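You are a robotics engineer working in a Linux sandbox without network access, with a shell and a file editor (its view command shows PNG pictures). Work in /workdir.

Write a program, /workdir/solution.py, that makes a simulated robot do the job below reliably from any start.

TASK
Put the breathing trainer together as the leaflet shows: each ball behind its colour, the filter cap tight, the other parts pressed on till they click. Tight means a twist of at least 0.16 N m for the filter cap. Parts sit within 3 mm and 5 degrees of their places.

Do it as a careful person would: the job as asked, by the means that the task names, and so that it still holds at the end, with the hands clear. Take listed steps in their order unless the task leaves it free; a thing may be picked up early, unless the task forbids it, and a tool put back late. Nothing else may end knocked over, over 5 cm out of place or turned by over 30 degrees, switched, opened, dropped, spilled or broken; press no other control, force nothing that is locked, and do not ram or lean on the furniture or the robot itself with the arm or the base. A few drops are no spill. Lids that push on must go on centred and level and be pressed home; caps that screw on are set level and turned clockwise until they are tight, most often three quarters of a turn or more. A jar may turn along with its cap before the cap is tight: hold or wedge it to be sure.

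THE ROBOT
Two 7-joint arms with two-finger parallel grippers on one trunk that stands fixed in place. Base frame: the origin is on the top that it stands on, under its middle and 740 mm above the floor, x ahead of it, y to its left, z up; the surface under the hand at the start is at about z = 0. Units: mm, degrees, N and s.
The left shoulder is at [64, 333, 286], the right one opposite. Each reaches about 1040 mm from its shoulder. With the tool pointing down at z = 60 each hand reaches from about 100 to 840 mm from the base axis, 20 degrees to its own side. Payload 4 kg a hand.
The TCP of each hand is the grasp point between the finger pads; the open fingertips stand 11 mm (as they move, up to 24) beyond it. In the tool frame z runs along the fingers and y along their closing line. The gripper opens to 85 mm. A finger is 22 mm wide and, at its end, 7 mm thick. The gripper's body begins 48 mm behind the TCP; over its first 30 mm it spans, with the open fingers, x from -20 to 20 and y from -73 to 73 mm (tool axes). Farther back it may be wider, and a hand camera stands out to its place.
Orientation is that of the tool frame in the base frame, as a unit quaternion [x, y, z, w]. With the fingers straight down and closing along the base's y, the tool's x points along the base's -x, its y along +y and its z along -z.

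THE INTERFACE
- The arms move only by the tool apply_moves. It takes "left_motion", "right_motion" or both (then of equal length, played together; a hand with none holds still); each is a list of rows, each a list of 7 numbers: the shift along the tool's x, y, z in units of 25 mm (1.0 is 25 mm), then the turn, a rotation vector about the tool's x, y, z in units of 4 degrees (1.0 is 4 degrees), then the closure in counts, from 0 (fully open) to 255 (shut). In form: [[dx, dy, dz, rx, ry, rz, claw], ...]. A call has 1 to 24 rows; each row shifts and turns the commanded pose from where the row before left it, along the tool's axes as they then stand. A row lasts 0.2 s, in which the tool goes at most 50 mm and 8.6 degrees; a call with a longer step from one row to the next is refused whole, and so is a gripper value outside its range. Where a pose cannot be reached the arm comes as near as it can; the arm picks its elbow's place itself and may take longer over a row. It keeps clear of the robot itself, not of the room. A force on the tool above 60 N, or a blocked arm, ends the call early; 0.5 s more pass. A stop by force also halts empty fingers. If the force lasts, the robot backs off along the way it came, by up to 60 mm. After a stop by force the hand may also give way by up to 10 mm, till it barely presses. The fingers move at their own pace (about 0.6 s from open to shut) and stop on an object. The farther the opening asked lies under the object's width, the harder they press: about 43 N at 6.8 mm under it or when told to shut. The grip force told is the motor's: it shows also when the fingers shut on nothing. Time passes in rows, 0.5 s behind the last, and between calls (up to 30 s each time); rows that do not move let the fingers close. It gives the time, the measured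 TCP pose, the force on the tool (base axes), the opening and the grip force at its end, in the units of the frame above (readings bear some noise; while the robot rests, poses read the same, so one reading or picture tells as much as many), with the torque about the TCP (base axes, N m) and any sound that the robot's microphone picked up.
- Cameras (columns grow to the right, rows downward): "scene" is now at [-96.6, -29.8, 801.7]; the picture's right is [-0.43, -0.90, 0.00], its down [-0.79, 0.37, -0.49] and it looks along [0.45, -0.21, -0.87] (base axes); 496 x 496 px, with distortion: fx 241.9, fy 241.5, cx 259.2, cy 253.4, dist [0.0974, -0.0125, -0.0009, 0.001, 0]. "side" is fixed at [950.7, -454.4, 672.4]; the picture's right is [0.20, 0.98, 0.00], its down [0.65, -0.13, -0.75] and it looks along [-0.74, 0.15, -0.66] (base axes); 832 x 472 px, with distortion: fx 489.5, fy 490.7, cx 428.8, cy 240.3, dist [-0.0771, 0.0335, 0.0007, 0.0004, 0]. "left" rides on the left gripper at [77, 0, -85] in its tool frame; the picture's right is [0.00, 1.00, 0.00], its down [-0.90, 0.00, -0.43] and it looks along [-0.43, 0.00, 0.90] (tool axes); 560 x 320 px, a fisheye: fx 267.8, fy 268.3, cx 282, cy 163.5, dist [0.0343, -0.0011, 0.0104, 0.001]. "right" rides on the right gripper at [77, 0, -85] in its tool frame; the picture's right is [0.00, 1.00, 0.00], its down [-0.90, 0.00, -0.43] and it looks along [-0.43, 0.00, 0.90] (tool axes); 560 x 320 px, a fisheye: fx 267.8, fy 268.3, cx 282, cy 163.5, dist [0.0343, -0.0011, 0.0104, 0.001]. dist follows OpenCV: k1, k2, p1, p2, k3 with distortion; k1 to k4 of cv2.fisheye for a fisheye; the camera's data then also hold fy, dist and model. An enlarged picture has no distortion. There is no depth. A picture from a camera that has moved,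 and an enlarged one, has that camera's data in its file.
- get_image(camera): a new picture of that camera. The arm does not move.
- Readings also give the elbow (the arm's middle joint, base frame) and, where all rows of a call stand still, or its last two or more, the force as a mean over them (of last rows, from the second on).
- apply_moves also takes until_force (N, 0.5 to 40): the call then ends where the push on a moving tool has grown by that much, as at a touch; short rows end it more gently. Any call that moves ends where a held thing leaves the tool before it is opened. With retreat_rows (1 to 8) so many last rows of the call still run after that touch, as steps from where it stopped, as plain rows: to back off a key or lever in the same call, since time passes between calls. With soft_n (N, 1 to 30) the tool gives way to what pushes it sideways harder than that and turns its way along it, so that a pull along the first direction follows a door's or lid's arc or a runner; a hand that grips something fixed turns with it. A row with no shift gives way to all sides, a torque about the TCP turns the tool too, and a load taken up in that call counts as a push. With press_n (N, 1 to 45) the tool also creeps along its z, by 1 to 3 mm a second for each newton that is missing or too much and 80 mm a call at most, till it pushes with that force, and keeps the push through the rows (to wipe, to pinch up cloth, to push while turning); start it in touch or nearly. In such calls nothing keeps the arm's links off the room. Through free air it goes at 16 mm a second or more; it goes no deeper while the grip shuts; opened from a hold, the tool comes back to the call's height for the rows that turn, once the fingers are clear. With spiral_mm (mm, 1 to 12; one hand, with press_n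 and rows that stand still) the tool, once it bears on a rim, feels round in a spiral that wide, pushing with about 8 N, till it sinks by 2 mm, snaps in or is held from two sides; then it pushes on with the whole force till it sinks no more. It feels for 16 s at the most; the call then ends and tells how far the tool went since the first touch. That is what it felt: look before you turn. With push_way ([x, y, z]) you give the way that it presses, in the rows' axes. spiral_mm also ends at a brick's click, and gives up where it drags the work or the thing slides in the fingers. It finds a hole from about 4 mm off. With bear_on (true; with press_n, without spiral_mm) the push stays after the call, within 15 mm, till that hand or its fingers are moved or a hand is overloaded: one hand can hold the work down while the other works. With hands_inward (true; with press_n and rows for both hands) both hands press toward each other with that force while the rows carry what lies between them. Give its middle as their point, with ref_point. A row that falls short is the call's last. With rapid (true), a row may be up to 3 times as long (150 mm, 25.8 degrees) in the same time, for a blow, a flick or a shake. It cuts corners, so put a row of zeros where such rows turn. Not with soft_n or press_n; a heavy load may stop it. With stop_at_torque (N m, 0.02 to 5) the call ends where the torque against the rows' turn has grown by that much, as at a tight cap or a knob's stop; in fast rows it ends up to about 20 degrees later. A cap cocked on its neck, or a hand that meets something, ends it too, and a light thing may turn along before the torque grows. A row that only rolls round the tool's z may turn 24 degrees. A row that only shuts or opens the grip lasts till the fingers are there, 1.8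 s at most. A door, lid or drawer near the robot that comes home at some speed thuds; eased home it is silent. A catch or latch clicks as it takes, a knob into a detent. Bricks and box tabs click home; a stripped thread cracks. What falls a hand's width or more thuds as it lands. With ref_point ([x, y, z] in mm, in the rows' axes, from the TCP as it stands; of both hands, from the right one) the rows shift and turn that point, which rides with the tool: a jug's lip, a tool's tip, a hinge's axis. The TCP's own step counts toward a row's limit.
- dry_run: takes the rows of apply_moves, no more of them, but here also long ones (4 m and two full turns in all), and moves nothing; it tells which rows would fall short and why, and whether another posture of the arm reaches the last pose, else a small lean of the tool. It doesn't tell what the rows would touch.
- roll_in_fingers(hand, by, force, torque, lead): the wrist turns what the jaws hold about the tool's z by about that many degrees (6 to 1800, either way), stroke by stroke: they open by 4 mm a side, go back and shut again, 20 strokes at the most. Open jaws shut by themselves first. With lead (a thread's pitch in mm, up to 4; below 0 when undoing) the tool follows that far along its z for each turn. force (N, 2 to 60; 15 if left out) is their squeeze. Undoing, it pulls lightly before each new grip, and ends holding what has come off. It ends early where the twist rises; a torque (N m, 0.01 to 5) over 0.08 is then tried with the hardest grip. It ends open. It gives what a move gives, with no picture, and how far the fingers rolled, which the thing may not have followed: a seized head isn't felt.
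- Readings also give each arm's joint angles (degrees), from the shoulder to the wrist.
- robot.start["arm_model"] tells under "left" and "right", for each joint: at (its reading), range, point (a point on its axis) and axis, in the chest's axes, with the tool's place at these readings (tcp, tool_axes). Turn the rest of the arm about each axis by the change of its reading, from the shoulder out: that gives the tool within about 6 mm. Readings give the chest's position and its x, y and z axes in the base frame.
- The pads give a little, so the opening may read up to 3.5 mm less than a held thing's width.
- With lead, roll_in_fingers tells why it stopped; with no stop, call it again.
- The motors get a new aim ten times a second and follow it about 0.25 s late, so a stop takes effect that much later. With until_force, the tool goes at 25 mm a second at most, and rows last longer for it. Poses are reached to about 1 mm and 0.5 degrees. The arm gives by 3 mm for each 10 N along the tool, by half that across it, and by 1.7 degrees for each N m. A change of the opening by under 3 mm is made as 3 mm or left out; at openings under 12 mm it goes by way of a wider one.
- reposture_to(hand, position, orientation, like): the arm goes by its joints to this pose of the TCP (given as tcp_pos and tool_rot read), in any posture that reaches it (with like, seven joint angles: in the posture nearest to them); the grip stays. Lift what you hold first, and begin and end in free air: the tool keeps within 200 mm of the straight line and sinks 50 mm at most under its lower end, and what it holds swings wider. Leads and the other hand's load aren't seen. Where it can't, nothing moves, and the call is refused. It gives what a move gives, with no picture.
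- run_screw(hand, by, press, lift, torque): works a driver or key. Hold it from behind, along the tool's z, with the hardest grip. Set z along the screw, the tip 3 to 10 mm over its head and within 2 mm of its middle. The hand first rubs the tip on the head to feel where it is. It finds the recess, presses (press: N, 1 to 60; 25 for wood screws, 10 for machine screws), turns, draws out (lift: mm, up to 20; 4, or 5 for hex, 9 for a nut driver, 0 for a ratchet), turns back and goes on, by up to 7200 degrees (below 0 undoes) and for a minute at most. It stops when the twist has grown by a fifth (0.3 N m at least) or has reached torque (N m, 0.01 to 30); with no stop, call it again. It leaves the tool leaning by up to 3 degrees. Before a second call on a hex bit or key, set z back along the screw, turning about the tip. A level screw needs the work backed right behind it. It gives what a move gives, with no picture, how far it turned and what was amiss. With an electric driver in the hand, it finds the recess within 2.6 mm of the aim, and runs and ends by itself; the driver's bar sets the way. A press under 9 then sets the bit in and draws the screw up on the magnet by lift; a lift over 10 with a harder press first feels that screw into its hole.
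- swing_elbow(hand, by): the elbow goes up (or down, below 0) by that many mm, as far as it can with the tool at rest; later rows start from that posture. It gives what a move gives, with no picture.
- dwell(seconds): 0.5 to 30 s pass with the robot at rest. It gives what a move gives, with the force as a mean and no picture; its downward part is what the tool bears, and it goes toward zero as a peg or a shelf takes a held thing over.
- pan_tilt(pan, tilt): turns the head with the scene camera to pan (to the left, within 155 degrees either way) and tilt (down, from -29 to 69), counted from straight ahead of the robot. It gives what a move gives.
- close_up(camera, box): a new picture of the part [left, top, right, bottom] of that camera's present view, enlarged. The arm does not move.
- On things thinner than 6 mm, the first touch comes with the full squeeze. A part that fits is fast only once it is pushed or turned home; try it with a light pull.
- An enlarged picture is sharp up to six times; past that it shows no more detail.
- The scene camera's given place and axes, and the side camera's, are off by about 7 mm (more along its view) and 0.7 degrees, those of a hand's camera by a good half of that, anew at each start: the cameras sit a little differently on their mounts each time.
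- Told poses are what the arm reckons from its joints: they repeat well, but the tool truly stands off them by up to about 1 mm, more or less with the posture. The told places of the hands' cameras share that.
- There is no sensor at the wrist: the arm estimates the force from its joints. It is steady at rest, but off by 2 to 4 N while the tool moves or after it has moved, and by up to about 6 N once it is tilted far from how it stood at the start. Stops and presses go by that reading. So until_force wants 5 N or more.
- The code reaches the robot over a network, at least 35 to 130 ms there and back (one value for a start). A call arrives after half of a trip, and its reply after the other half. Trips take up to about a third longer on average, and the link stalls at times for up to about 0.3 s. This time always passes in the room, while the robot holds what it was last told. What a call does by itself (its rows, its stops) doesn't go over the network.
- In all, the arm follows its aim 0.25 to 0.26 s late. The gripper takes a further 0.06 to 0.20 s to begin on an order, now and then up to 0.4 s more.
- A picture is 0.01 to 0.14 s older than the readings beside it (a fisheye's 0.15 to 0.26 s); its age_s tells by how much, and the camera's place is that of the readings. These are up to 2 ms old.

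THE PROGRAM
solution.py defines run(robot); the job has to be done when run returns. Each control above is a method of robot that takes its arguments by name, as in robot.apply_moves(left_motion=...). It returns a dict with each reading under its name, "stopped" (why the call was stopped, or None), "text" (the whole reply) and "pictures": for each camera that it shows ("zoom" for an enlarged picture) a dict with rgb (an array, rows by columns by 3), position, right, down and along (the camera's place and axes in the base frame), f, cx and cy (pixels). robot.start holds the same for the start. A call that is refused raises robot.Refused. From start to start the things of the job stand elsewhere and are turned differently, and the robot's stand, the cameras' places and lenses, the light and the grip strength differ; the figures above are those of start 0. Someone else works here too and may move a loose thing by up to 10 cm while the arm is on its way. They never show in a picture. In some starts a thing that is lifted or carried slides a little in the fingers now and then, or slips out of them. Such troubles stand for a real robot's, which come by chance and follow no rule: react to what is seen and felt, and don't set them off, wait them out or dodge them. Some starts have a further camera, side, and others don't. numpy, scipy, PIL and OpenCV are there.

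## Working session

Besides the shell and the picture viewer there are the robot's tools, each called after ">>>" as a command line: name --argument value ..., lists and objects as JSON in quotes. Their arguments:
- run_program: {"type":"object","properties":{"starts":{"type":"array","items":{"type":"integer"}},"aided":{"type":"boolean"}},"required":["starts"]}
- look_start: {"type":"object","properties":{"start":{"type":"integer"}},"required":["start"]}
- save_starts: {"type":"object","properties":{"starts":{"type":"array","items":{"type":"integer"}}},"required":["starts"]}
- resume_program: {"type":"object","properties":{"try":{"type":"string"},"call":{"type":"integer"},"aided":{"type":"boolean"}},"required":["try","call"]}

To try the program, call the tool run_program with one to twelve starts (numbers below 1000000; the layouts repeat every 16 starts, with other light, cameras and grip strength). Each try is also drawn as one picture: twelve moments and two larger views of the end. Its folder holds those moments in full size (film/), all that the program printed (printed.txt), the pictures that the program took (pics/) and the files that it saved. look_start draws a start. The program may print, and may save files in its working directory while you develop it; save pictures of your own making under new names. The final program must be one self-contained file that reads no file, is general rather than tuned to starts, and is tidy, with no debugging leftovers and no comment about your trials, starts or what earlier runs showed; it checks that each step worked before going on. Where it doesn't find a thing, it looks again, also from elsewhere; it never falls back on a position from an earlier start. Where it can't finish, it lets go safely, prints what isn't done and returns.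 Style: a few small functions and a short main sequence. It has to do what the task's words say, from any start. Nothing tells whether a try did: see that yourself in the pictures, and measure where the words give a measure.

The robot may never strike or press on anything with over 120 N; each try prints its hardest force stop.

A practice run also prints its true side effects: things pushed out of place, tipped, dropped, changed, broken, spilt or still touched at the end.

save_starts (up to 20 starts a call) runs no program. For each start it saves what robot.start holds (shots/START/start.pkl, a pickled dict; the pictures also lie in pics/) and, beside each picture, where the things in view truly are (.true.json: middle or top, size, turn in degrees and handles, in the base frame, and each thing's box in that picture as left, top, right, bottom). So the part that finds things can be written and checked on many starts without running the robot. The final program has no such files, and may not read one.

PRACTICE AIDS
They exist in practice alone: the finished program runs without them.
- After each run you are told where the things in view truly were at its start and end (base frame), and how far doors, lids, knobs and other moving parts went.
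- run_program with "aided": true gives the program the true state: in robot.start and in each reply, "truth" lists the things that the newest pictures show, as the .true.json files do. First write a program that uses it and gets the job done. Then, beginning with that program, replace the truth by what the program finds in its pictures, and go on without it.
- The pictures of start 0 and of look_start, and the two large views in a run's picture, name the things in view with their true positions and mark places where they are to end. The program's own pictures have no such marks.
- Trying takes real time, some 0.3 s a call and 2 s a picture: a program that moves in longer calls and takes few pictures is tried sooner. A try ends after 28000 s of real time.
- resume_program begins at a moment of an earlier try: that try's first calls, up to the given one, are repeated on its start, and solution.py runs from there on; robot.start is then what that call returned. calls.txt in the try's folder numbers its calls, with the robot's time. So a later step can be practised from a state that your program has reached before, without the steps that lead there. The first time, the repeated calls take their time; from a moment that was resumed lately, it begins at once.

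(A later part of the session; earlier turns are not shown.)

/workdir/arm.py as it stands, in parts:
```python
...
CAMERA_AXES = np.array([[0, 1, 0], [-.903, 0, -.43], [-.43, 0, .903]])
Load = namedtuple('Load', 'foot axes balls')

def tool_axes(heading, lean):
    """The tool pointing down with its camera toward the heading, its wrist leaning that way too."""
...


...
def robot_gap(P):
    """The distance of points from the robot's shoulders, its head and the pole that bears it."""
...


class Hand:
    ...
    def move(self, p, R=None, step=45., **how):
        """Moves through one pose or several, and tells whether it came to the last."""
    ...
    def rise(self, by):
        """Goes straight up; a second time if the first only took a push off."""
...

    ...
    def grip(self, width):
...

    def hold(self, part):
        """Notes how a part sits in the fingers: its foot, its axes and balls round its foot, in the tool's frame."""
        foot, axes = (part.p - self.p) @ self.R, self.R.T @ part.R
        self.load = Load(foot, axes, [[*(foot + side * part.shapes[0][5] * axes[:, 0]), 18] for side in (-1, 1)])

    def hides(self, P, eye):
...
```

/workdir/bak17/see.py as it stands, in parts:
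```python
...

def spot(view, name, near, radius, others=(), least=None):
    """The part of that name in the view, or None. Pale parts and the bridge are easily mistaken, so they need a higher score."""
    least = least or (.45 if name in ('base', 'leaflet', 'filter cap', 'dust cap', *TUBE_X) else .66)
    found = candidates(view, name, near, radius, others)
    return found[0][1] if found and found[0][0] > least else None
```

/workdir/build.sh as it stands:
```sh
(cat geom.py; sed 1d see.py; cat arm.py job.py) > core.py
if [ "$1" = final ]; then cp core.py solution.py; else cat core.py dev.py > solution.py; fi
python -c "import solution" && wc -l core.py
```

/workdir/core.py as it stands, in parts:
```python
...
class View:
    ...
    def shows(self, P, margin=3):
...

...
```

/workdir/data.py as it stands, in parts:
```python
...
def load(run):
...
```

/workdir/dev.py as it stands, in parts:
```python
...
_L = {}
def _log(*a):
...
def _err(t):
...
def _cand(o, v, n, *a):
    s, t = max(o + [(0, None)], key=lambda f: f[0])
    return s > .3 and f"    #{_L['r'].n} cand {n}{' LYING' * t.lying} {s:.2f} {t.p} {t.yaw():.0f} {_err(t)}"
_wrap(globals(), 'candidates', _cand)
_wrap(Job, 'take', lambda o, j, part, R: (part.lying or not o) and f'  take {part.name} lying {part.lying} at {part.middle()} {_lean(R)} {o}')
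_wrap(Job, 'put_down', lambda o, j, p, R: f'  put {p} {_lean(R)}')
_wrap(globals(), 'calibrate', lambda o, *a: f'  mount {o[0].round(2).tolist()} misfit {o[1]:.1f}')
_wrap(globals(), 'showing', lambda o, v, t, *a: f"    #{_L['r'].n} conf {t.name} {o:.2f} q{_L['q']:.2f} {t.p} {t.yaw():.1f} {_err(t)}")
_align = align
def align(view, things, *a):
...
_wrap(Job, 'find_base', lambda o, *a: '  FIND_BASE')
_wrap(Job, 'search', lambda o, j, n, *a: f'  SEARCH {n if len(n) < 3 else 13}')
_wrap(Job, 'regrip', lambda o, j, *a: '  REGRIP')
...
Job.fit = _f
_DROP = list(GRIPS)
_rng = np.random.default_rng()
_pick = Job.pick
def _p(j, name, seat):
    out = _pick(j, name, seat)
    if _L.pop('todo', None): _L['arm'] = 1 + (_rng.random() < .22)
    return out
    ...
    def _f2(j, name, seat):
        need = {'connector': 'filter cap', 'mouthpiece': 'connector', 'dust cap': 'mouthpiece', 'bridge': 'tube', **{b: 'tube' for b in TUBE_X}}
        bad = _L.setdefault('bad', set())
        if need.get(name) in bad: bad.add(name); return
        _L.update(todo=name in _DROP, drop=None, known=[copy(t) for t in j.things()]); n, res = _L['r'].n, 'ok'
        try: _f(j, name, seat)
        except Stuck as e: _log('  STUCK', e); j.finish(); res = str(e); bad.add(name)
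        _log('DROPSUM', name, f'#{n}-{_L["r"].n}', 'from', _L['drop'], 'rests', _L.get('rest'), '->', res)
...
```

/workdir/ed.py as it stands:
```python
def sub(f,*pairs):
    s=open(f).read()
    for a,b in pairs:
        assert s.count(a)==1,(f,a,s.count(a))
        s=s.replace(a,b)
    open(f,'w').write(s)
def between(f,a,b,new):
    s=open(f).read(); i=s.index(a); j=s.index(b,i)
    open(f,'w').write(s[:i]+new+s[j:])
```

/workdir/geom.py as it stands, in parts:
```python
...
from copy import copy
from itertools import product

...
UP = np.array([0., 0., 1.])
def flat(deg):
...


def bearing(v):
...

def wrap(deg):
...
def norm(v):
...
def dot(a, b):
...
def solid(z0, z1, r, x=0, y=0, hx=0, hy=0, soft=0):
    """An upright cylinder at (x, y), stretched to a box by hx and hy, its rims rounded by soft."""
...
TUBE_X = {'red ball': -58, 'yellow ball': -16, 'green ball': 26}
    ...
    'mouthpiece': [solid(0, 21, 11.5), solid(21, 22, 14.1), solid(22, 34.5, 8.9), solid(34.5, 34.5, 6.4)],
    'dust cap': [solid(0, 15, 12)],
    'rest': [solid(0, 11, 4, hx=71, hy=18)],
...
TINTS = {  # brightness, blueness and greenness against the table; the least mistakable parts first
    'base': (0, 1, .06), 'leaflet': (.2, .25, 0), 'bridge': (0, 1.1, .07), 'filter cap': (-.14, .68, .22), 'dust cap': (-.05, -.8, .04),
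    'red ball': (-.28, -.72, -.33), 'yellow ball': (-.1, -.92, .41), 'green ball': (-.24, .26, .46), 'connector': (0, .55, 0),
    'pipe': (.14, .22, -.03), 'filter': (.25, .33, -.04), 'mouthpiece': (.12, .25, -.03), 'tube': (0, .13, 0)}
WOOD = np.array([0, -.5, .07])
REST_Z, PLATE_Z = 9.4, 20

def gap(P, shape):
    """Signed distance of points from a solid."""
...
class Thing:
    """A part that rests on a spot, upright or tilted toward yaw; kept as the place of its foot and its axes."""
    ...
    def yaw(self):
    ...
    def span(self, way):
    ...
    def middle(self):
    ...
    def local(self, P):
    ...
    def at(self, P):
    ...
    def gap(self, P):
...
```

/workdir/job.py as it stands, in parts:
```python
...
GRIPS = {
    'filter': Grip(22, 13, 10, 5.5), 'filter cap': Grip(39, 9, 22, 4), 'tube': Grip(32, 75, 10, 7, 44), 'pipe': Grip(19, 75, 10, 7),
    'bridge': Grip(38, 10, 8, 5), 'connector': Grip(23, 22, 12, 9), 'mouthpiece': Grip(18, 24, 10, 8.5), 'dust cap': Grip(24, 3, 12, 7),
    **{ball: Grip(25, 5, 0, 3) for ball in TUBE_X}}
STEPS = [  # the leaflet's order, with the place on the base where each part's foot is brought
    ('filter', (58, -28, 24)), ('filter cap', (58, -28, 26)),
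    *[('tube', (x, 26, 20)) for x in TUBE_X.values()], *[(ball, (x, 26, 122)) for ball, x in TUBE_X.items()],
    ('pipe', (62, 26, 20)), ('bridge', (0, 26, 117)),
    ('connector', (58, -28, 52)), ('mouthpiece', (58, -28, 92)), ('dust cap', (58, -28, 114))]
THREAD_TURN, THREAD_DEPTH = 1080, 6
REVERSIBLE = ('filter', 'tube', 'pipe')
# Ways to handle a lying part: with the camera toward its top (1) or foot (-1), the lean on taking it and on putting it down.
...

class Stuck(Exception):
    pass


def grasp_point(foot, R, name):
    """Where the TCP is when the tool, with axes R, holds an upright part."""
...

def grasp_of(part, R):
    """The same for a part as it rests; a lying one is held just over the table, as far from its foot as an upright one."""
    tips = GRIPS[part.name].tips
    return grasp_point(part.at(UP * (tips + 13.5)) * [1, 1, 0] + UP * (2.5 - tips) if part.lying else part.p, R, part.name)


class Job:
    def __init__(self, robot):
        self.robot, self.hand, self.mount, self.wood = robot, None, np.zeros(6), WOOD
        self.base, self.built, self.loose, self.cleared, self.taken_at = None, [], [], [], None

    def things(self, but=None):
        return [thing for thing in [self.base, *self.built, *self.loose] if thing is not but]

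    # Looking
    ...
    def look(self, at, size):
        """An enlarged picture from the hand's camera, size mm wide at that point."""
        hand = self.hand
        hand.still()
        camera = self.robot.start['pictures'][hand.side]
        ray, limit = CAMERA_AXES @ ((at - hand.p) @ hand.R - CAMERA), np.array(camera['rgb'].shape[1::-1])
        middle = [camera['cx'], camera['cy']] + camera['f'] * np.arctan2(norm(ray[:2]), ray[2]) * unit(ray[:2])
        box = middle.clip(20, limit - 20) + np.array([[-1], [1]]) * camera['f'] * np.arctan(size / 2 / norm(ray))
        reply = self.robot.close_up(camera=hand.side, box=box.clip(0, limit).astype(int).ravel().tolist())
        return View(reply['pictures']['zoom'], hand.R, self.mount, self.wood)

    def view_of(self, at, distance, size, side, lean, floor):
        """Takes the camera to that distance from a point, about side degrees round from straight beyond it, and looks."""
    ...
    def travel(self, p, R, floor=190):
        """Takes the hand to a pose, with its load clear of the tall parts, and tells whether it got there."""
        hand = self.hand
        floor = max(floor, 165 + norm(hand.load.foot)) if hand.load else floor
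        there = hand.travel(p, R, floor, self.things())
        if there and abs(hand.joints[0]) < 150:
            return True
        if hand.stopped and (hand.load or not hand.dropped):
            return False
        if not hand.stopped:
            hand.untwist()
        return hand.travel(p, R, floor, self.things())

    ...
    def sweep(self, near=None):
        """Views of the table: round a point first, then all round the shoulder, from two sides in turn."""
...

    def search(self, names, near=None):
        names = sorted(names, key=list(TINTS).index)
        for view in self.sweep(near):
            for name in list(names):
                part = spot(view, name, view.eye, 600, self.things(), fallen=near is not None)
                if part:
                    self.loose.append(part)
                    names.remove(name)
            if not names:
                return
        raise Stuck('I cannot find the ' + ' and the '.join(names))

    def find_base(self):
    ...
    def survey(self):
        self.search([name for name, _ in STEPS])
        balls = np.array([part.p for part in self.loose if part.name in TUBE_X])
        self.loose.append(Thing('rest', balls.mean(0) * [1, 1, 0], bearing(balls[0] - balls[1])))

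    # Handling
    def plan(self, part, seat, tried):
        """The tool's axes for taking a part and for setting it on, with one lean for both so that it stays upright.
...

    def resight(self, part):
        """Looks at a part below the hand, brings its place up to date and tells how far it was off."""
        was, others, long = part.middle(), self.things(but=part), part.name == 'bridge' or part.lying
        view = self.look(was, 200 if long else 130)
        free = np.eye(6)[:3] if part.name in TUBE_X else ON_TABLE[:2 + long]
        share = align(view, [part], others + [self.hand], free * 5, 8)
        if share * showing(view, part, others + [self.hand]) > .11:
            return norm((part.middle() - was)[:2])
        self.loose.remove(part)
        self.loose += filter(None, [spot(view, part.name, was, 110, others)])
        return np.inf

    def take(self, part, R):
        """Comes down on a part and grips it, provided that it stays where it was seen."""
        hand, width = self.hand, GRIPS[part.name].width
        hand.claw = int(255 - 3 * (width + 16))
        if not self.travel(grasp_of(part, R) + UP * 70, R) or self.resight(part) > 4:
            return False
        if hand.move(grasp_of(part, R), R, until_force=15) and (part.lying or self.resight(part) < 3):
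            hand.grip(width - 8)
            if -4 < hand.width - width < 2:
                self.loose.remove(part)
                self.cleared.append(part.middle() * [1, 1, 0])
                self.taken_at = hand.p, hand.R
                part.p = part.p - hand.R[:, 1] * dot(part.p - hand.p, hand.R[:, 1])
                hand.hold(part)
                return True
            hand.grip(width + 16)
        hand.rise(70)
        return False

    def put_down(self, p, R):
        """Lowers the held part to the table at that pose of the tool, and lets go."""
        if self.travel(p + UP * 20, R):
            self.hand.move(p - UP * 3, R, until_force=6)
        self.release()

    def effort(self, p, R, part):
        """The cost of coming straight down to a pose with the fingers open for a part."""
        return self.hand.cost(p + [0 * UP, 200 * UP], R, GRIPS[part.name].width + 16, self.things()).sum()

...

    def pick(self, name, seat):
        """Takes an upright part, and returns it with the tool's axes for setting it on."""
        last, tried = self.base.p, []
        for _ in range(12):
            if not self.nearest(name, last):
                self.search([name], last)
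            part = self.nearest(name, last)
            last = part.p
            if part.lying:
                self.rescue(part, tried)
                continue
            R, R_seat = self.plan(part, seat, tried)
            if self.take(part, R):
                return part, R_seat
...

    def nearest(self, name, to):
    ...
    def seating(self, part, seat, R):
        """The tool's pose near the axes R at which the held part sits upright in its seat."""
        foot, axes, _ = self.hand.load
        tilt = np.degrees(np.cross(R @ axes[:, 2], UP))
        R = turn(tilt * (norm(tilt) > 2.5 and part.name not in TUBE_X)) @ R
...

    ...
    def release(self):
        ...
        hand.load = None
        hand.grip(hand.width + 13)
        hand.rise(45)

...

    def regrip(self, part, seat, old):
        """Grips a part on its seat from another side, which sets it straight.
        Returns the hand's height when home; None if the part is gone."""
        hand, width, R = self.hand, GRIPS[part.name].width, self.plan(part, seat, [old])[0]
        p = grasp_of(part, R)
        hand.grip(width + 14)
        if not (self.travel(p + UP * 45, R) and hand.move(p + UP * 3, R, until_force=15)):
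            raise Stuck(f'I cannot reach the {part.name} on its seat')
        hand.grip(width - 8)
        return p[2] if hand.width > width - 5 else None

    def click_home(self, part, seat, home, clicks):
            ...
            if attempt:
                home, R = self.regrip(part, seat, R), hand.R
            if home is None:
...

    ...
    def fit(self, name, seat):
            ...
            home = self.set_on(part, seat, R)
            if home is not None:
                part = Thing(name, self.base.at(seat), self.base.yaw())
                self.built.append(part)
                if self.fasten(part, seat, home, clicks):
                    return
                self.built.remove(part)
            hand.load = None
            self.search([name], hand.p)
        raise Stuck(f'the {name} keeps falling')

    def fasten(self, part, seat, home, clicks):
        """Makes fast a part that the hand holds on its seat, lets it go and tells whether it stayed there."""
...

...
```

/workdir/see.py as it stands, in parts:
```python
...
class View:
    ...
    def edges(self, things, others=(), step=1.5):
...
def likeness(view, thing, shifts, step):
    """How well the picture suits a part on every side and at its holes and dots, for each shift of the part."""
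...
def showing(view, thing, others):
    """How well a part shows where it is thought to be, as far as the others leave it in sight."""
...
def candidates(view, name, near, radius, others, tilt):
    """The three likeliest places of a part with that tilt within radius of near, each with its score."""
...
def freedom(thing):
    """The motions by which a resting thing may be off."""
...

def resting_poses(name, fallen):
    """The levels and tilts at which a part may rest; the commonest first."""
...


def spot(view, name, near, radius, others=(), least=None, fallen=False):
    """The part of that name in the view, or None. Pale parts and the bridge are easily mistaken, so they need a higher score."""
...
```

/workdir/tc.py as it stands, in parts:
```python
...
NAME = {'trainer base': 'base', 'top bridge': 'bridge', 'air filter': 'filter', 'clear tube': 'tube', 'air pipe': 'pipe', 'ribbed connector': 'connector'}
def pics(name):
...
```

```bash
cd /workdir && python - <<'E'
from ed import *
sub('arm.py',
("Load = namedtuple('Load', 'foot axes balls')","Load = namedtuple('Load', 'foot axes hang balls')"),
('''        """Notes how a part sits in the fingers: its foot, its axes and balls round its foot, in the tool's frame."""
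        foot, axes = (part.p - self.p) @ self.R, self.R.T @ part.R
        self.load = Load(foot, axes, [[*(foot + side * part.shapes[0][5] * axes[:, 0]), 18] for side in (-1, 1)])
''','''        """Notes how a part sits in the fingers, in the tool's frame: its foot and axes, how low it can hang, and balls round its ends."""
        ends, axes = (part.at(np.outer([0, part.height], UP)) - self.p) @ self.R, self.R.T @ part.R
        balls = [[*(end + side * part.shapes[0][5] * axes[:, 0]), 18] for end in ends for side in (-1, 1)]
        self.load = Load(ends[0], axes, norm(ends).max(), balls)
'''))
between('job.py',"REVERSIBLE = (","\n\nclass Stuck",'''# The tilts at which a fallen part may be put down, each with how many more times it then has to be handled.
# The bridge, let go on its end a little past upright, sinks onto its plugs.
LANDINGS = {
    'bridge': {70: 0, 180: 1}, 'dust cap': {0: 0, 90: 1, 180: 2},
    **{name: {0: 0, 180: 0, 90: 1} for name in ('filter', 'tube', 'pipe')},
    **{name: {0: 0, 90: 1} for name in ('filter cap', 'connector', 'mouthpiece')}}
''')
between('job.py',"def grasp_of(","class Job:",'''def grasp_of(part, R):
    """The same for a part as it rests; a fallen one is pinched on its axis, with the fingertips just clear of what bears it."""
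    if not part.lying:
        return grasp_point(part.p, R, part.name)
    x, y, z = part.at(UP * part.held_at)
    tips = max(z - 11, part.middle()[2] - part.span(UP) / 2 + 2.5, 2.5)
    return grasp_point(np.array([x, y, tips - GRIPS[part.name].tips]), R, part.name)


def cheapest(options):
    return min(options, key=lambda option: option[0])


''')
between('job.py',"    def resight(","    def pick(",'''    def resight(self, part):
        """Looks at a part below the hand, brings its place up to date and tells how far it was off."""
        was, others = part.middle(), self.things(but=part)
        view = self.look(was, 200 if part.name == 'bridge' or part.lying else 130)
        share = align(view, [part], others + [self.hand], np.eye(6)[:3] * 5 if part.name in TUBE_X else freedom(part), 8)
        if share * showing(view, part, others + [self.hand]) > .11:
            return norm((part.middle() - was)[:2])
        self.loose.remove(part)
        self.loose += filter(None, [spot(view, part.name, was, 110, others, fallen=part.lying)])
        return np.inf

    def take(self, part, R):
        """Comes down on a part and grips it, provided that it stays where it was seen."""
        hand = self.hand
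        narrow, wide = (15, part.span(R[:, 1])) if part.lying else [GRIPS[part.name].width] * 2
        hand.claw = int(255 - 3 * (wide + 16))
        if not self.travel(grasp_of(part, R) + UP * 70, R) or self.resight(part) > 4:
            return False
        if hand.move(grasp_of(part, R), R, until_force=15) and (part.lying or self.resight(part) < 3):
            hand.grip(narrow - 8)
            if narrow - 4 < hand.width < wide + 2:
                self.loose.remove(part)
                self.cleared.append(part.middle())
                self.taken_at = hand.p, hand.R
                part.p = part.p - hand.R[:, 1] * dot(part.middle() - hand.p, hand.R[:, 1])
                hand.hold(part)
                return True
            hand.grip(wide + 16)
        hand.rise(70)
        return False

    def put_down(self, p, R):
        """Lowers the held part to the table at that pose of the tool, lets go and backs off."""
        hand = self.hand
        if self.travel(p + UP * 20, R):
            hand.move(p - UP * 8, R, until_force=6)
        hand.let_go()
        hand.move(hand.p - hand.R[:, 2] * 70)

    def effort(self, p, R, width):
        """The cost of coming straight down to poses and backing off them, with the fingers open for that width."""
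        return sum(self.hand.cost(p + by, R, width + 16, self.things()) for by in (0, 200 * UP, -70 * R[..., 2]))

    def free_spots(self, near):
        """Roomy spots on the table, between the places where things stand or stood."""
        known = np.array([thing.p for thing in self.things() if thing.p[2] < 25] + self.cleared)
        spots = (.45 * (known + known[:, None]) + .1 * self.base.p).reshape(-1, 3)
        spots = np.unique((spots / 30).round(), axis=0) * [30, 30, 0]
        room = np.min([robot_gap(spots)] + [thing.gap(spots + UP * 10) for thing in self.things()], 0)
        return spots[np.argsort(norm(spots - near) / 15 - room.clip(0, 90))[:20]]

    def pinches(self, part):
        """The ways to pinch a fallen part, across or lengthwise: the cost, the part as pinched and the tool's axes."""
        for by, lean in product(range(0, 360, 90), (-50, -35, -20, 0, 15, 30, 40)):
            R, ways = tool_axes(part.yaw() + by, lean), []
            for off_middle in [0] if by % 180 else np.linspace(-.5, .5, 7):
                held = copy(part)
                held.held_at = part.height * (.5 + off_middle)
                ways.append((self.effort(grasp_of(held, R), R, part.span(R[:, 1])) + (3 * off_middle) ** 4, held, R))
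            if part.span(R[:, 1]) < 60:
                yield cheapest(ways)

    def landing(self, part, R, tilt, spots):
        """The best way to put down at that tilt a part that was taken with axes R: the cost, the tool's pose and the spot."""
        options, others = [(np.inf,)], [thing for thing in self.things() if norm(thing.p - part.p) > 0]
        for then in (Thing(part.name, np.zeros(3), yaw, tilt) for yaw in range(0, 360, 20)):
            p1, R1, R2 = spots + then.at(part.local(grasp_of(part, R))), then.R @ part.R.T @ R, tool_axes(then.yaw(), 40)
            if R1[2, 2] > -.3 or abs(R1[2, 1]) > .25:
                break
            body = spots + UP * 10 + np.linspace(-.5, .5, 5)[:, None, None] * flat(then.yaw()) * then.span(flat(then.yaw()))
            room = np.min([thing.gap(body).min(0) for thing in others], 0) - then.half[1]
            cost = self.effort(p1, R1, part.span(R[:, 1])) + 10 * np.exp(2 - room / 4) + np.arange(len(spots)) / 20
            if LANDINGS[part.name][tilt]:
                cost += 15 * LANDINGS[part.name][tilt] + self.effort(spots + grasp_of(then, R2), R2, then.span(R2[:, 1]))
            options.append((cost.min(), p1[cost.argmin()], R1, spots[cost.argmin()]))
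        return cheapest(options)

    def rescue(self, part, tried):
        """Stands a fallen part up by leaning over it; where there is no room for that, lays it down in a handier way."""
        spots, options = self.free_spots(part.p), [(np.inf,)]
        for (cost, held, R), tilt in product(self.pinches(part), LANDINGS[part.name]):
            cost += 15 * sum(norm(R - old).max() < .2 for old in tried)
            if cost < 60:
                more, *landing = self.landing(held, R, tilt, spots)
                options.append((cost + more, held.held_at, R, *landing))
        if cheapest(options)[0] == np.inf:
            raise Stuck(f'the {part.name} lies where I cannot take it')
        _, part.held_at, R, p1, R1, spot = cheapest(options)
        tried.append(R)
        if self.take(part, R):
            self.put_down(p1, R1)
            self.search([part.name], spot)

''')
sub('job.py',
("165 + norm(hand.load.foot))","165 + hand.load.hang)"),
("        foot, axes, _ = self.hand.load\n","        foot, axes = self.hand.load[:2]\n"),
('''        hand = self.hand
        hand.load = None
        hand.grip(hand.width + 13)
        hand.rise(45)
''','''        self.hand.let_go()
        self.hand.rise(45)
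'''),
('''        hand.grip(hand.width + 13)
        hand.rise(280''','''        hand.let_go()
        hand.rise(280'''),
('''        if not (self.travel(p + UP * 45, R) and hand.move(p + UP * 3, R, until_force=15)):
            raise Stuck(f'I cannot reach the {part.name} on its seat')
        hand.grip(width - 8)
        return p[2] if hand.width > width - 5 else None
''','''        if self.travel(p + UP * 45, R) and hand.move(p + UP * 3, R, until_force=15):
            hand.grip(width - 8)
            if hand.width > width - 5:
                return p[2]
        self.release()
        return None
'''),
("None if the part is gone.","None if the part is not there."),
('''            if home is not None:
                part = Thing(name, self.base.at(seat), self.base.yaw())
                self.built.append(part)
                if self.fasten(part, seat, home, clicks):
                    return
                self.built.remove(part)
            hand.load = None
            self.search([name], hand.p)
''','''            part = Thing(name, self.base.at(seat), self.base.yaw())
            self.built.append(part)
            if home is None:
                home = self.feel_for(part, seat)
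            if home is not None and self.fasten(part, seat, home, clicks):
                return
            self.built.remove(part)
            self.search([name], hand.p)
'''),
('''    def fasten(self''','''    def feel_for(self, part, seat):
        """A part that fell over its seat may have dropped onto it. Returns the hand's height when home; None if it is not there."""
        hand = self.hand
        below = hand.p + hand.R @ hand.load.foot
        hand.load = None
        if norm((below - part.p)[:2]) > 25:
            return None
        return hand.p[2] if part.name in TUBE_X else self.regrip(part, seat, [])

    def fasten(self'''),
("    def regrip(self, part, seat, old):\n        \"\"\"Grips a part on its seat from another side, which sets it straight.","    def regrip(self, part, seat, tried):\n        \"\"\"Grips a part on its seat from a side not yet tried, which sets it straight."),
("self.plan(part, seat, [old])[0]","self.plan(part, seat, tried)[0]"),
("self.regrip(part, seat, R), hand.R","self.regrip(part, seat, [R]), hand.R"))
sub('arm.py',('''    def hold(self, part):''','''    def let_go(self):
        self.load = None
        self.grip(self.width + 13)

    def hold(self, part):'''))
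sub('dev.py',("""{' LYING' * t.lying} {s:.2f} {t.p} {t.yaw():.0f} {_err(t)}""","""{' LYING' * t.lying} {s:.2f} {t.middle()} {t.yaw():.0f} T{t.tilt():.0f} {_err(t)}"""),
("""{t.p} {t.yaw():.1f} {_err(t)}")""","""{t.p} {t.yaw():.1f} T{t.tilt():.0f} {_err(t)}")"""),
("lying {part.lying} at {part.middle()}","lying {part.lying} at {part.middle()} held {part.held_at:.0f}"),
("return s > .3 and","return s > .4 and"))
E
sh build.sh; cat /tmp/bash_jobs.1000/8865b73dd545/stdout | tail -32
```

```text
1146 core.py
    if fallen and name not in ('bridge', *TUBE_X):$
        found += candidates(view, name, near, radius, others
    return max([(least, None)] + found, key=lambda f: f[0])[


# ---------------------------------------------------------------- the arm
1105 core.py
2
```

```bash
cd /workdir && tail -n +9 /tmp/bash_jobs.1000/8865b73dd545/stdout | sed 's/\[[-0-9. ]\+\]//g'; grep start143 /tmp/bash_jobs.1000/8865b73dd545/stdout
```

```text
start100  mis 0.8 err 0.6 worst 2.2 left [] |  mis 0.8 err 0.6 worst 2.2 left []
start103  mis 1.0 err 0.3 worst 1.7 left [] |  mis 1.0 err 0.3 worst 2.9 left []
start112  mis 0.3 err 0.7 worst 3.3 left [] |  mis 0.3 err 0.7 worst 3.3 left []
start113  mis 0.3 err 0.8 worst 1.3 left [] |  mis 0.3 err 0.8 worst 1.3 left []
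start114  mis 0.4 err 0.8 worst 2.7 left [] |  mis 0.4 err 0.8 worst 2.7 left []
start115  mis 1.9 err 1.2 worst 5.2 left [] |  mis 2.0 err 1.2 worst 5.2 left []
start116  mis 0.7 err 1.1 worst 1.4 left [] |  mis 0.7 err 1.1 worst 1.5 left []
start70  mis 0.8 err 0.1 worst 1.3 left [] |  mis 0.8 err 0.1 worst 1.3 left []
start71  mis 0.6 err 0.3 worst 2.2 left [] |  mis 0.6 err 0.3 worst 2.2 left []
start72  mis 0.5 err 0.9 worst 2.2 left [] |  mis 0.5 err 0.9 worst 2.2 left []
start73  mis 0.5 err 0.1 worst 1.9 left [] |  mis 0.5 err 0.1 worst 1.2 left []
start75  mis 0.7 err 0.7 worst 1.5 left [] |  mis 0.7 err 0.7 worst 1.5 left []
start117  mis 0.6 err 0.2 worst 1.7 left [] |  mis 0.6 err 0.2 worst 1.9 left []
start119  mis 0.7 err 0.4 worst 1.4 left [] |  mis 0.7 err 0.4 worst 1.4 left []
start120  mis 0.8 err 0.4 worst 2.1 left [] |  mis 0.8 err 0.4 worst 2.1 left []
start122  mis 0.5 err 0.2 worst 2.1 left [] |  mis 0.5 err 0.2 worst 2.1 left []
start124  mis 0.5 err 0.4 worst 1.5 left [] |  mis 0.5 err 0.4 worst 1.5 left []
start125  mis 0.3 err 0.4 worst 1.7 left [] |  mis 0.3 err 0.4 worst 1.7 left []
start128  mis 0.6 err 0.6 worst 2.0 left [] |  mis 0.6 err 0.6 worst 2.0 left []
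start132  mis 0.8 err 0.7 worst 3.3 left [] |  mis 0.7 err 0.7 worst 2.8 left []
start140  mis 1.0 err 0.3 worst 1.4 left [] |  mis 1.0 err 0.3 worst 1.4 left []
start141  mis 0.3 err 1.0 worst 3.3 left [] |  mis 0.3 err 1.0 worst 3.3 left []
start142  mis 0.5 err 0.7 worst 2.8 left [] |  mis 0.5 err 0.7 worst 2.8 left []
start143  mis 5.7 err 5.0 worst 5.8 left [] |  mis 1.1 err 1.1 worst 2.0 left []
start144  mis 0.7 err 0.9 worst 2.0 left [] |  mis 0.7 err 0.9 worst 2.0 left []
start145  mis 0.7 err 0.9 worst 2.3 left [] |  mis 0.7 err 0.9 worst 2.3 left []
start146  mis 0.5 err 0.6 worst 1.7 left [] |  mis 0.5 err 0.7 worst 1.7 left []
start148  mis 0.5 err 1.9 worst 2.8 left ['green ball'] |  mis 0.5 err 1.9 worst 2.9 left []
start143 [ 1.1 -0.24 7.9 -0.65 0.38 -0.01] mis 5.7 err 5.0 worst 5.8 left [] | [-2.96 -1.01 7.79 -0.11 0.94 -0. ] mis 1.1 err 1.1 worst 2.0 left []
```

```bash
cd /workdir && cat > tf.py <<'E'
import re,time
from tc import *
import core as C
def jobs(name):
    out=[]; L=open(f'runs/{name}/log.txt',errors='ignore').read().split('\n'); n=0
    for l in L:
        m=re.search(r'#(\d+)',l)
        if m and 'DROPSUM' not in l: n=int(m[1])
        if 'DEV DROP' in l: out.append((name,n))
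    return out
def scene(name,n,k=2):
    meta=json.load(open(f'runs/{name}/meta.json')); F=pics(name)
    es=[e for e in meta if e['n']>n][1:1+k]; tag=es[0]['tag']; m=np.array(es[0]['mount'])
    wood=C.WOOD+np.median([np.median(view(C,F[e['n']],m).colours,(0,1)) for e in meta[1:6]],0)
    for e in es:
        v=view(C,F[e['n']],m,wood)
        if v.eye[2]<330: continue
        T={}
        for f in [x for x in meta if x['n']<=e['n']]:
            for u in f['truth'] or []:
                if u['name']!='clear tube' or f is e: T[u['name']+str(u['centre'])*(u['name']=='clear tube')]=u
        start=[u['centre'] for f in meta if f['tag']=='start' for u in f['truth']]
        others,goal=[],[]
        for u in T.values():
            nm=NAME.get(u['name'],u['name']); nm={'ball rest':'rest'}.get(nm,nm); c=np.array(u['centre'])
            if nm==tag and (nm!='tube' or u['tilt']%180>3 or (c[2]<60 and min(C.norm(c-start))>8)): goal.append(u); continue
            t=C.Thing(nm,c*[1,1,0],u.get('yaw',u.get('turn',0)))
            if nm=='leaflet': t.p=(c-t.R[:,1]*148.5)*[1,1,0]-C.flat(t.yaw()+90)*12
            elif nm!='base': t.p=c-C.UP*t.height/2
            others.append(t)
        yield e['n'],tag,v,sorted(others,key=lambda t:t.name!='base'),goal
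def one(a):
    name,n=a; out=[]
    for k,tag,v,others,goal in scene(name,n):
        t0=time.process_time(); t=C.spot(v,tag,v.eye,600,others,fallen=True); dt=time.process_time()-t0
        goal=[u for u in goal if v.shows(np.array(u['centre']))]
        if t:
            u=min(goal,key=lambda u:C.norm(t.middle()-u['centre']),default=None)
            out.append(f"#{k} T{t.tilt():.0f}/{u and u['tilt']} z{u and u['centre'][2]:} err {(t.middle()-u['centre']).round() if u else t.middle().round()} {dt:.0f}s")
        else: out.append(f"#{k} NONE {[(u['centre'][2],u['tilt']) for u in goal]} {dt:.0f}s")
    return f'{name[9:]} {tag if out else ""} '+' | '.join(out)
if __name__=='__main__':
    J=[j for d in sorted(glob.glob(f'runs/{sys.argv[1]}*')) for j in jobs(d[5:])]
    for r in Pool(2).imap(one,J): print(r,flush=True)
E
python -c "
import json; print(json.load(open('/workdir/runs/045_start140/meta.json'))[3]['truth'][0])"; time OMP_NUM_THREADS=1 python tf.py 045 | tr -s ' '
```

```text
{'name': 'trainer base', 'centre': [270.0, -310.0, 17.0], 'size': [166.0, 106.0, 34.0], 'yaw': -27.0, 'tilt': 0, 'foot_top_z': [0.0, 34.0]}
Still running in the background as job /tmp/bash_jobs.1000/eb2aad27f08c (pid 5054).
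```

```bash
cat /tmp/bash_jobs.1000/eb2aad27f08c/stdout | tail -n +2 | sed 's/\.0//g; s/\. / /g; s/\.\]/]/g'; tail -5 /tmp/bash_jobs.1000/eb2aad27f08c/stderr
```

```text
140 filter #60 T0/0 z12 err [-0 1 -0] 10s
140 filter cap #92 T0/0 z22 err [-0 1 0] 14s
140 tube #175 T93/90 z16 err [-1 -1 -3] 31s
140 tube #214 T90/90 z16 err [ 0 1 -0] 30s | #218 T73/90 z16 err [ 0 3 14] 31s
140 tube #346 T90/90 z16 err [ 0 1 -0] 29s
140 pipe #399 T89/90 z9 err [0 0 1] 23s
140 connector #471 T129/133 z22 err [0 1 0] 21s | #475 T129/133 z22 err [-0 1 0] 27s
141 filter #61 T93/90 z11 err [-0 0 -1] 10s
141 filter cap #122 T92/90 z20 err [ 2 -1 -2] 14s
141 tube #293 T92/90 z15 err [ 3 -1 -1] 32s
141 tube #332 T72/90 z15 err [ 3 -2 16] 30s | #336 T90/90 z15 err [3 0 1] 31s
141 tube #369 T89/90 z16 err [2 0 0] 32s
141 pipe #437 T89/90 z9 err [ 2 -0 1] 24s
141 connector #506 NONE [(12, 90)] 24s | #510 T90/90 z12 err [ 2 -1 -1] 32s
141 mouthpiece #576 T130/0 z17 err [95 55 3] 39s | #582 NONE [] 16s
142 filter #61 T89/90 z11 err [-0 -2 0] 11s
142 filter cap #110 NONE [] 14s | #114 T87/None zNone err [ 527 -418 21] 14s
142 tube #234 T72/90 z16 err [ 3 2 15] 31s
142 tube #276 T91/90 z16 err [ 0 0 -1] 31s | #280 T71/90 z16 err [-0 1 16] 30s
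142 tube #383 T91/90 z36 err [-1 -0 -1] 31s
142 connector #540 NONE [(-728, 90)] 19s | #544 NONE [(-728, 90)] 26s
143 filter #109 T92/90 z11 err [ 1 -0 -0] 9s
143 filter cap #309 NONE [(48, 0)] 13s | #313 NONE [(48, 0)] 13s
143 tube #400 T74/90 z16 err [ 7 2 13] 30s | #404 T72/90 z16 err [ 1 3 15] 30s
143 tube #445 T90/90 z16 err [ 1 2 -1] 30s | #449 T92/90 z16 err [ 0 2 -2] 30s
143 tube #555 T92/90 z16 err [ 0 -0 -2] 26s
143 pipe #662 T90/90 z10 err [ 1 0 -0] 22s
144 filter #65 NONE [(-728, 180)] 10s | #69 NONE [(-728, 180)] 11s
144 filter cap #162 T86/89 z19 err [-1 -1 2] 12s
144 tube #179 T92/90 z16 err [-1 1 -2] 32s
144 tube #214 NONE [(-724, 90)] 33s | #219 T90/90 z16 err [ 1 0 -1] 33s
144 tube #321 T90/90 z15 err [0 1 0] 33s
144 pipe #391 NONE [(74, 0)] 27s | #395 NONE [(74, 0)] 27s
145 filter #64 T88/90 z11 err [-1 0 0] 9s
145 filter cap #129 T91/90 z20 err [-1 -1 -1] 15s
145 tube #244 T90/90 z16 err [-1 -1 -0] 32s
145 tube #301 T90/90 z16 err [-2 -1 -1] 30s | #305 T90/90 z16 err [-1 -1 -0] 29s
145 pipe #381 T0/0 z53 err [-1 -1 -0] 23s | #385 T0/0 z53 err [-1 -1 -0] 25s
145 connector #480 T90/90 z12 err [-1 -1 -0] 20s
145 mouthpiece #547 NONE [(118, 1)] 38s | #551 NONE [(118, 1)] 40s
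146 filter #65 T91/90 z11 err [-1 0 -0] 10s
146 filter cap #130 T88/90 z20 err [-1 1 -0] 11s
146 tube #252 T74/90 z16 err [ 3 1 14] 29s
146 tube #290 T73/90 z16 err [ 4 0 14] 30s | #294 T71/90 z16 err [-3 -0 16] 31s
146 tube #412 T90/90 z16 err [-1 1 0] 29s | #416 T72/90 z16 err [ 3 3 15] 31s
146 pipe #511 T89/90 z10 err [-0 1 0] 24s
146 connector #607 T88/90 z12 err [-0 1 0] 21s
146 mouthpiece #676 T88/83 z14 err [0 0 1] 35s
146 dust cap #729 T89/90 z12 err [0 1 0] 1s

real	14m6.379s
user	27m24.352s
sys	0m5.016s
```

```bash
cd /workdir && python - <<'E'
from ed import *
s=open('see.py').read()
a=s.index('def resting_poses(')
s=s[:a]+'''def spot(view, name, near, radius, others=(), least=None):
    """The upright part of that name in the view, or None. Pale parts and the bridge are easily mistaken, so they need a higher score."""
    least = least or (.45 if name in ('base', 'leaflet', *VIVID) else .66)
    found = candidates(view, name, np.r_[near[:2], REST_Z * (name in TUBE_X)], radius, others, 0)
    return max([(least, None)] + found, key=lambda f: f[0])[1]


def fallen(view, name, near, radius, others):
    """The likely places of a part that may have come to rest in any way, the commonest ways first."""
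    tilts = (0,) if name in TUBE_X else {'bridge': (0, 180), 'dust cap': (0, 90, 180)}.get(name, (0, 90))
    poses = [*product((0, PLATE_Z), tilts), *product([0], SLANTS.get(name, ()))] + [(REST_Z, 0)] * (name in TUBE_X)
    for level, tilt in poses:
        for score, thing in candidates(view, name, np.r_[near[:2], level], radius, others, tilt):
            if score > (.4 if name in VIVID else .58):
                yield thing


def agreement(views, thing):
    """How well a part suits all the views. Its holes and dots count extra, as they tell which way up it is."""
    shifts = np.array(list(product((-1.5, 0, 1.5), repeat=3)))
    return np.mean([likeness(view, thing, shifts, 2.5).max() + .05 * thing.edges(view.eye)[2].any() for view in views])
'''
open('see.py','w').write(s)
sub('geom.py',("REST_Z, PLATE_Z = 9.4, 20","""VIVID = ('filter cap', 'dust cap', *TUBE_X)
REST_Z, PLATE_Z = 9.4, 20
SLANTS = {'filter': [45], 'tube': [75, 35], 'pipe': [75, 35], **{name: [125, 50] for name in ('filter cap', 'connector', 'mouthpiece')}}"""),
("'dust cap': [solid(0, 15, 12)],","'dust cap': [solid(0, 15, 12), solid(0, 0, 9.2)],"))
sub('job.py',
('''    def search(self, names, near=None):
        names = sorted(names, key=list(TINTS).index)
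        for view in self.sweep(near):
            for name in list(names):
                part = spot(view, name, view.eye, 600, self.things(), fallen=near is not None)
                if part:
                    self.loose.append(part)
                    names.remove(name)
            if not names:
                return
        raise Stuck('I cannot find the ' + ' and the '.join(names))
''','''    def search(self, name, near):
        """Finds a part that fell or was moved; a find counts only if a look from another side bears it out."""
        for first in self.sweep(near):
            for guess in islice(fallen(first, name, first.eye, 600, self.things()), 2):
                at = guess.middle()
                side = wrap(bearing(first.eye - at) - bearing(at - self.hand.shoulder))
                second = self.view_of(at, 330, 230, side - 80 * np.sign(side), 5, 200)
                found = [(agreement((first, second), part), part) for part in fallen(second, name, at, 40, self.things())]
                part = max([(.42 if name in VIVID else .62, None)] + found, key=lambda f: f[0])[1]
                if part:
                    return self.loose.append(part)
        raise Stuck('I cannot find the ' + name)
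'''),
('''        self.search([name for name, _ in STEPS])
        balls = np.array([part.p for part in self.loose if part.name in TUBE_X])
        self.loose.append(Thing('rest', balls.mean(0) * [1, 1, 0], bearing(balls[0] - balls[1])))
''','''        """Finds all the loose parts."""
        names = sorted([name for name, _ in STEPS], key=list(TINTS).index)
        for view in self.sweep():
            for name in list(names):
                part = spot(view, name, view.eye, 600, self.things())
                if part:
                    self.loose.append(part)
                    names.remove(name)
            if not names:
                break
        for name in names:
            self.search(name, self.base.p)
        balls = np.array([part.p for part in self.loose if part.name in TUBE_X])
        self.loose.append(Thing('rest', balls.mean(0) * [1, 1, 0], bearing(balls[0] - balls[1])))
'''),
(", others, fallen=part.lying)])",", others)])"),
("self.search([part.name], spot)","self.search(part.name, spot)"),
("self.search([name], last)","self.search(name, last)"),
("self.search([name], hand.p)","self.search(name, hand.p)"))
sub('geom.py',("from itertools import product","from itertools import islice, product"))
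sub('dev.py',("f'  SEARCH {n if len(n) < 3 else 13}')","f'  SEARCH {n} T{j.loose[-1].tilt():.0f} {_err(j.loose[-1])}')\n_wrap(globals(), 'agreement', lambda o, v, t: f'    agree {o:.2f} {t.middle()} {t.yaw():.0f} T{t.tilt():.0f}')"),
("'dust cap': 'mouthpiece', 'bridge': 'tube', **{b: 'tube' for b in TUBE_X}}","'dust cap': 'mouthpiece', 'bridge': 'tube', 'tube': 'tube', **{b: 'tube' for b in TUBE_X}}"),
("_DROP = list(GRIPS)","_DROP = ['filter', 'bridge', 'dust cap', *TUBE_X]"))
E
sh build.sh
cat > ds.sh <<'E'
for d in runs/$1_*; do grep -a "DROPSUM\|Traceback" $d/log.txt | grep -av "from None" | sed "s/DROPSUM//; s/$/ (${d#runs/$1_start})/"; done | sort -s -k1,2 | tr -s ' ' | sed 's/\. / /g; s/\.\]/]/g' | cut -c1-170
E
```

```text
1164 core.py
```

```bash
cd /workdir && python - <<'E'
from ed import *
sub('dev.py',('''def _p(j, name, seat):
''','''_FLIP = {'bridge': [110], 'dust cap': [90, 180]}
def _p(j, name, seat):
    if _L.get('todo') and name in _FLIP and _rng.random() < .6:
        _L.update(todo=None, drop='flip', rest=None); keep = LANDINGS[name]
        try:
            for t in _FLIP[name]:
                part = j.nearest(name, j.base.p); part.lying = True; LANDINGS[name] = {t: 0}; j.rescue(part, [])
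        finally: LANDINGS[name] = keep
        _log('  DEV FLIPPED'); _L['rest'] = None
'''))
E
sh build.sh
```

```text
1164 core.py
```

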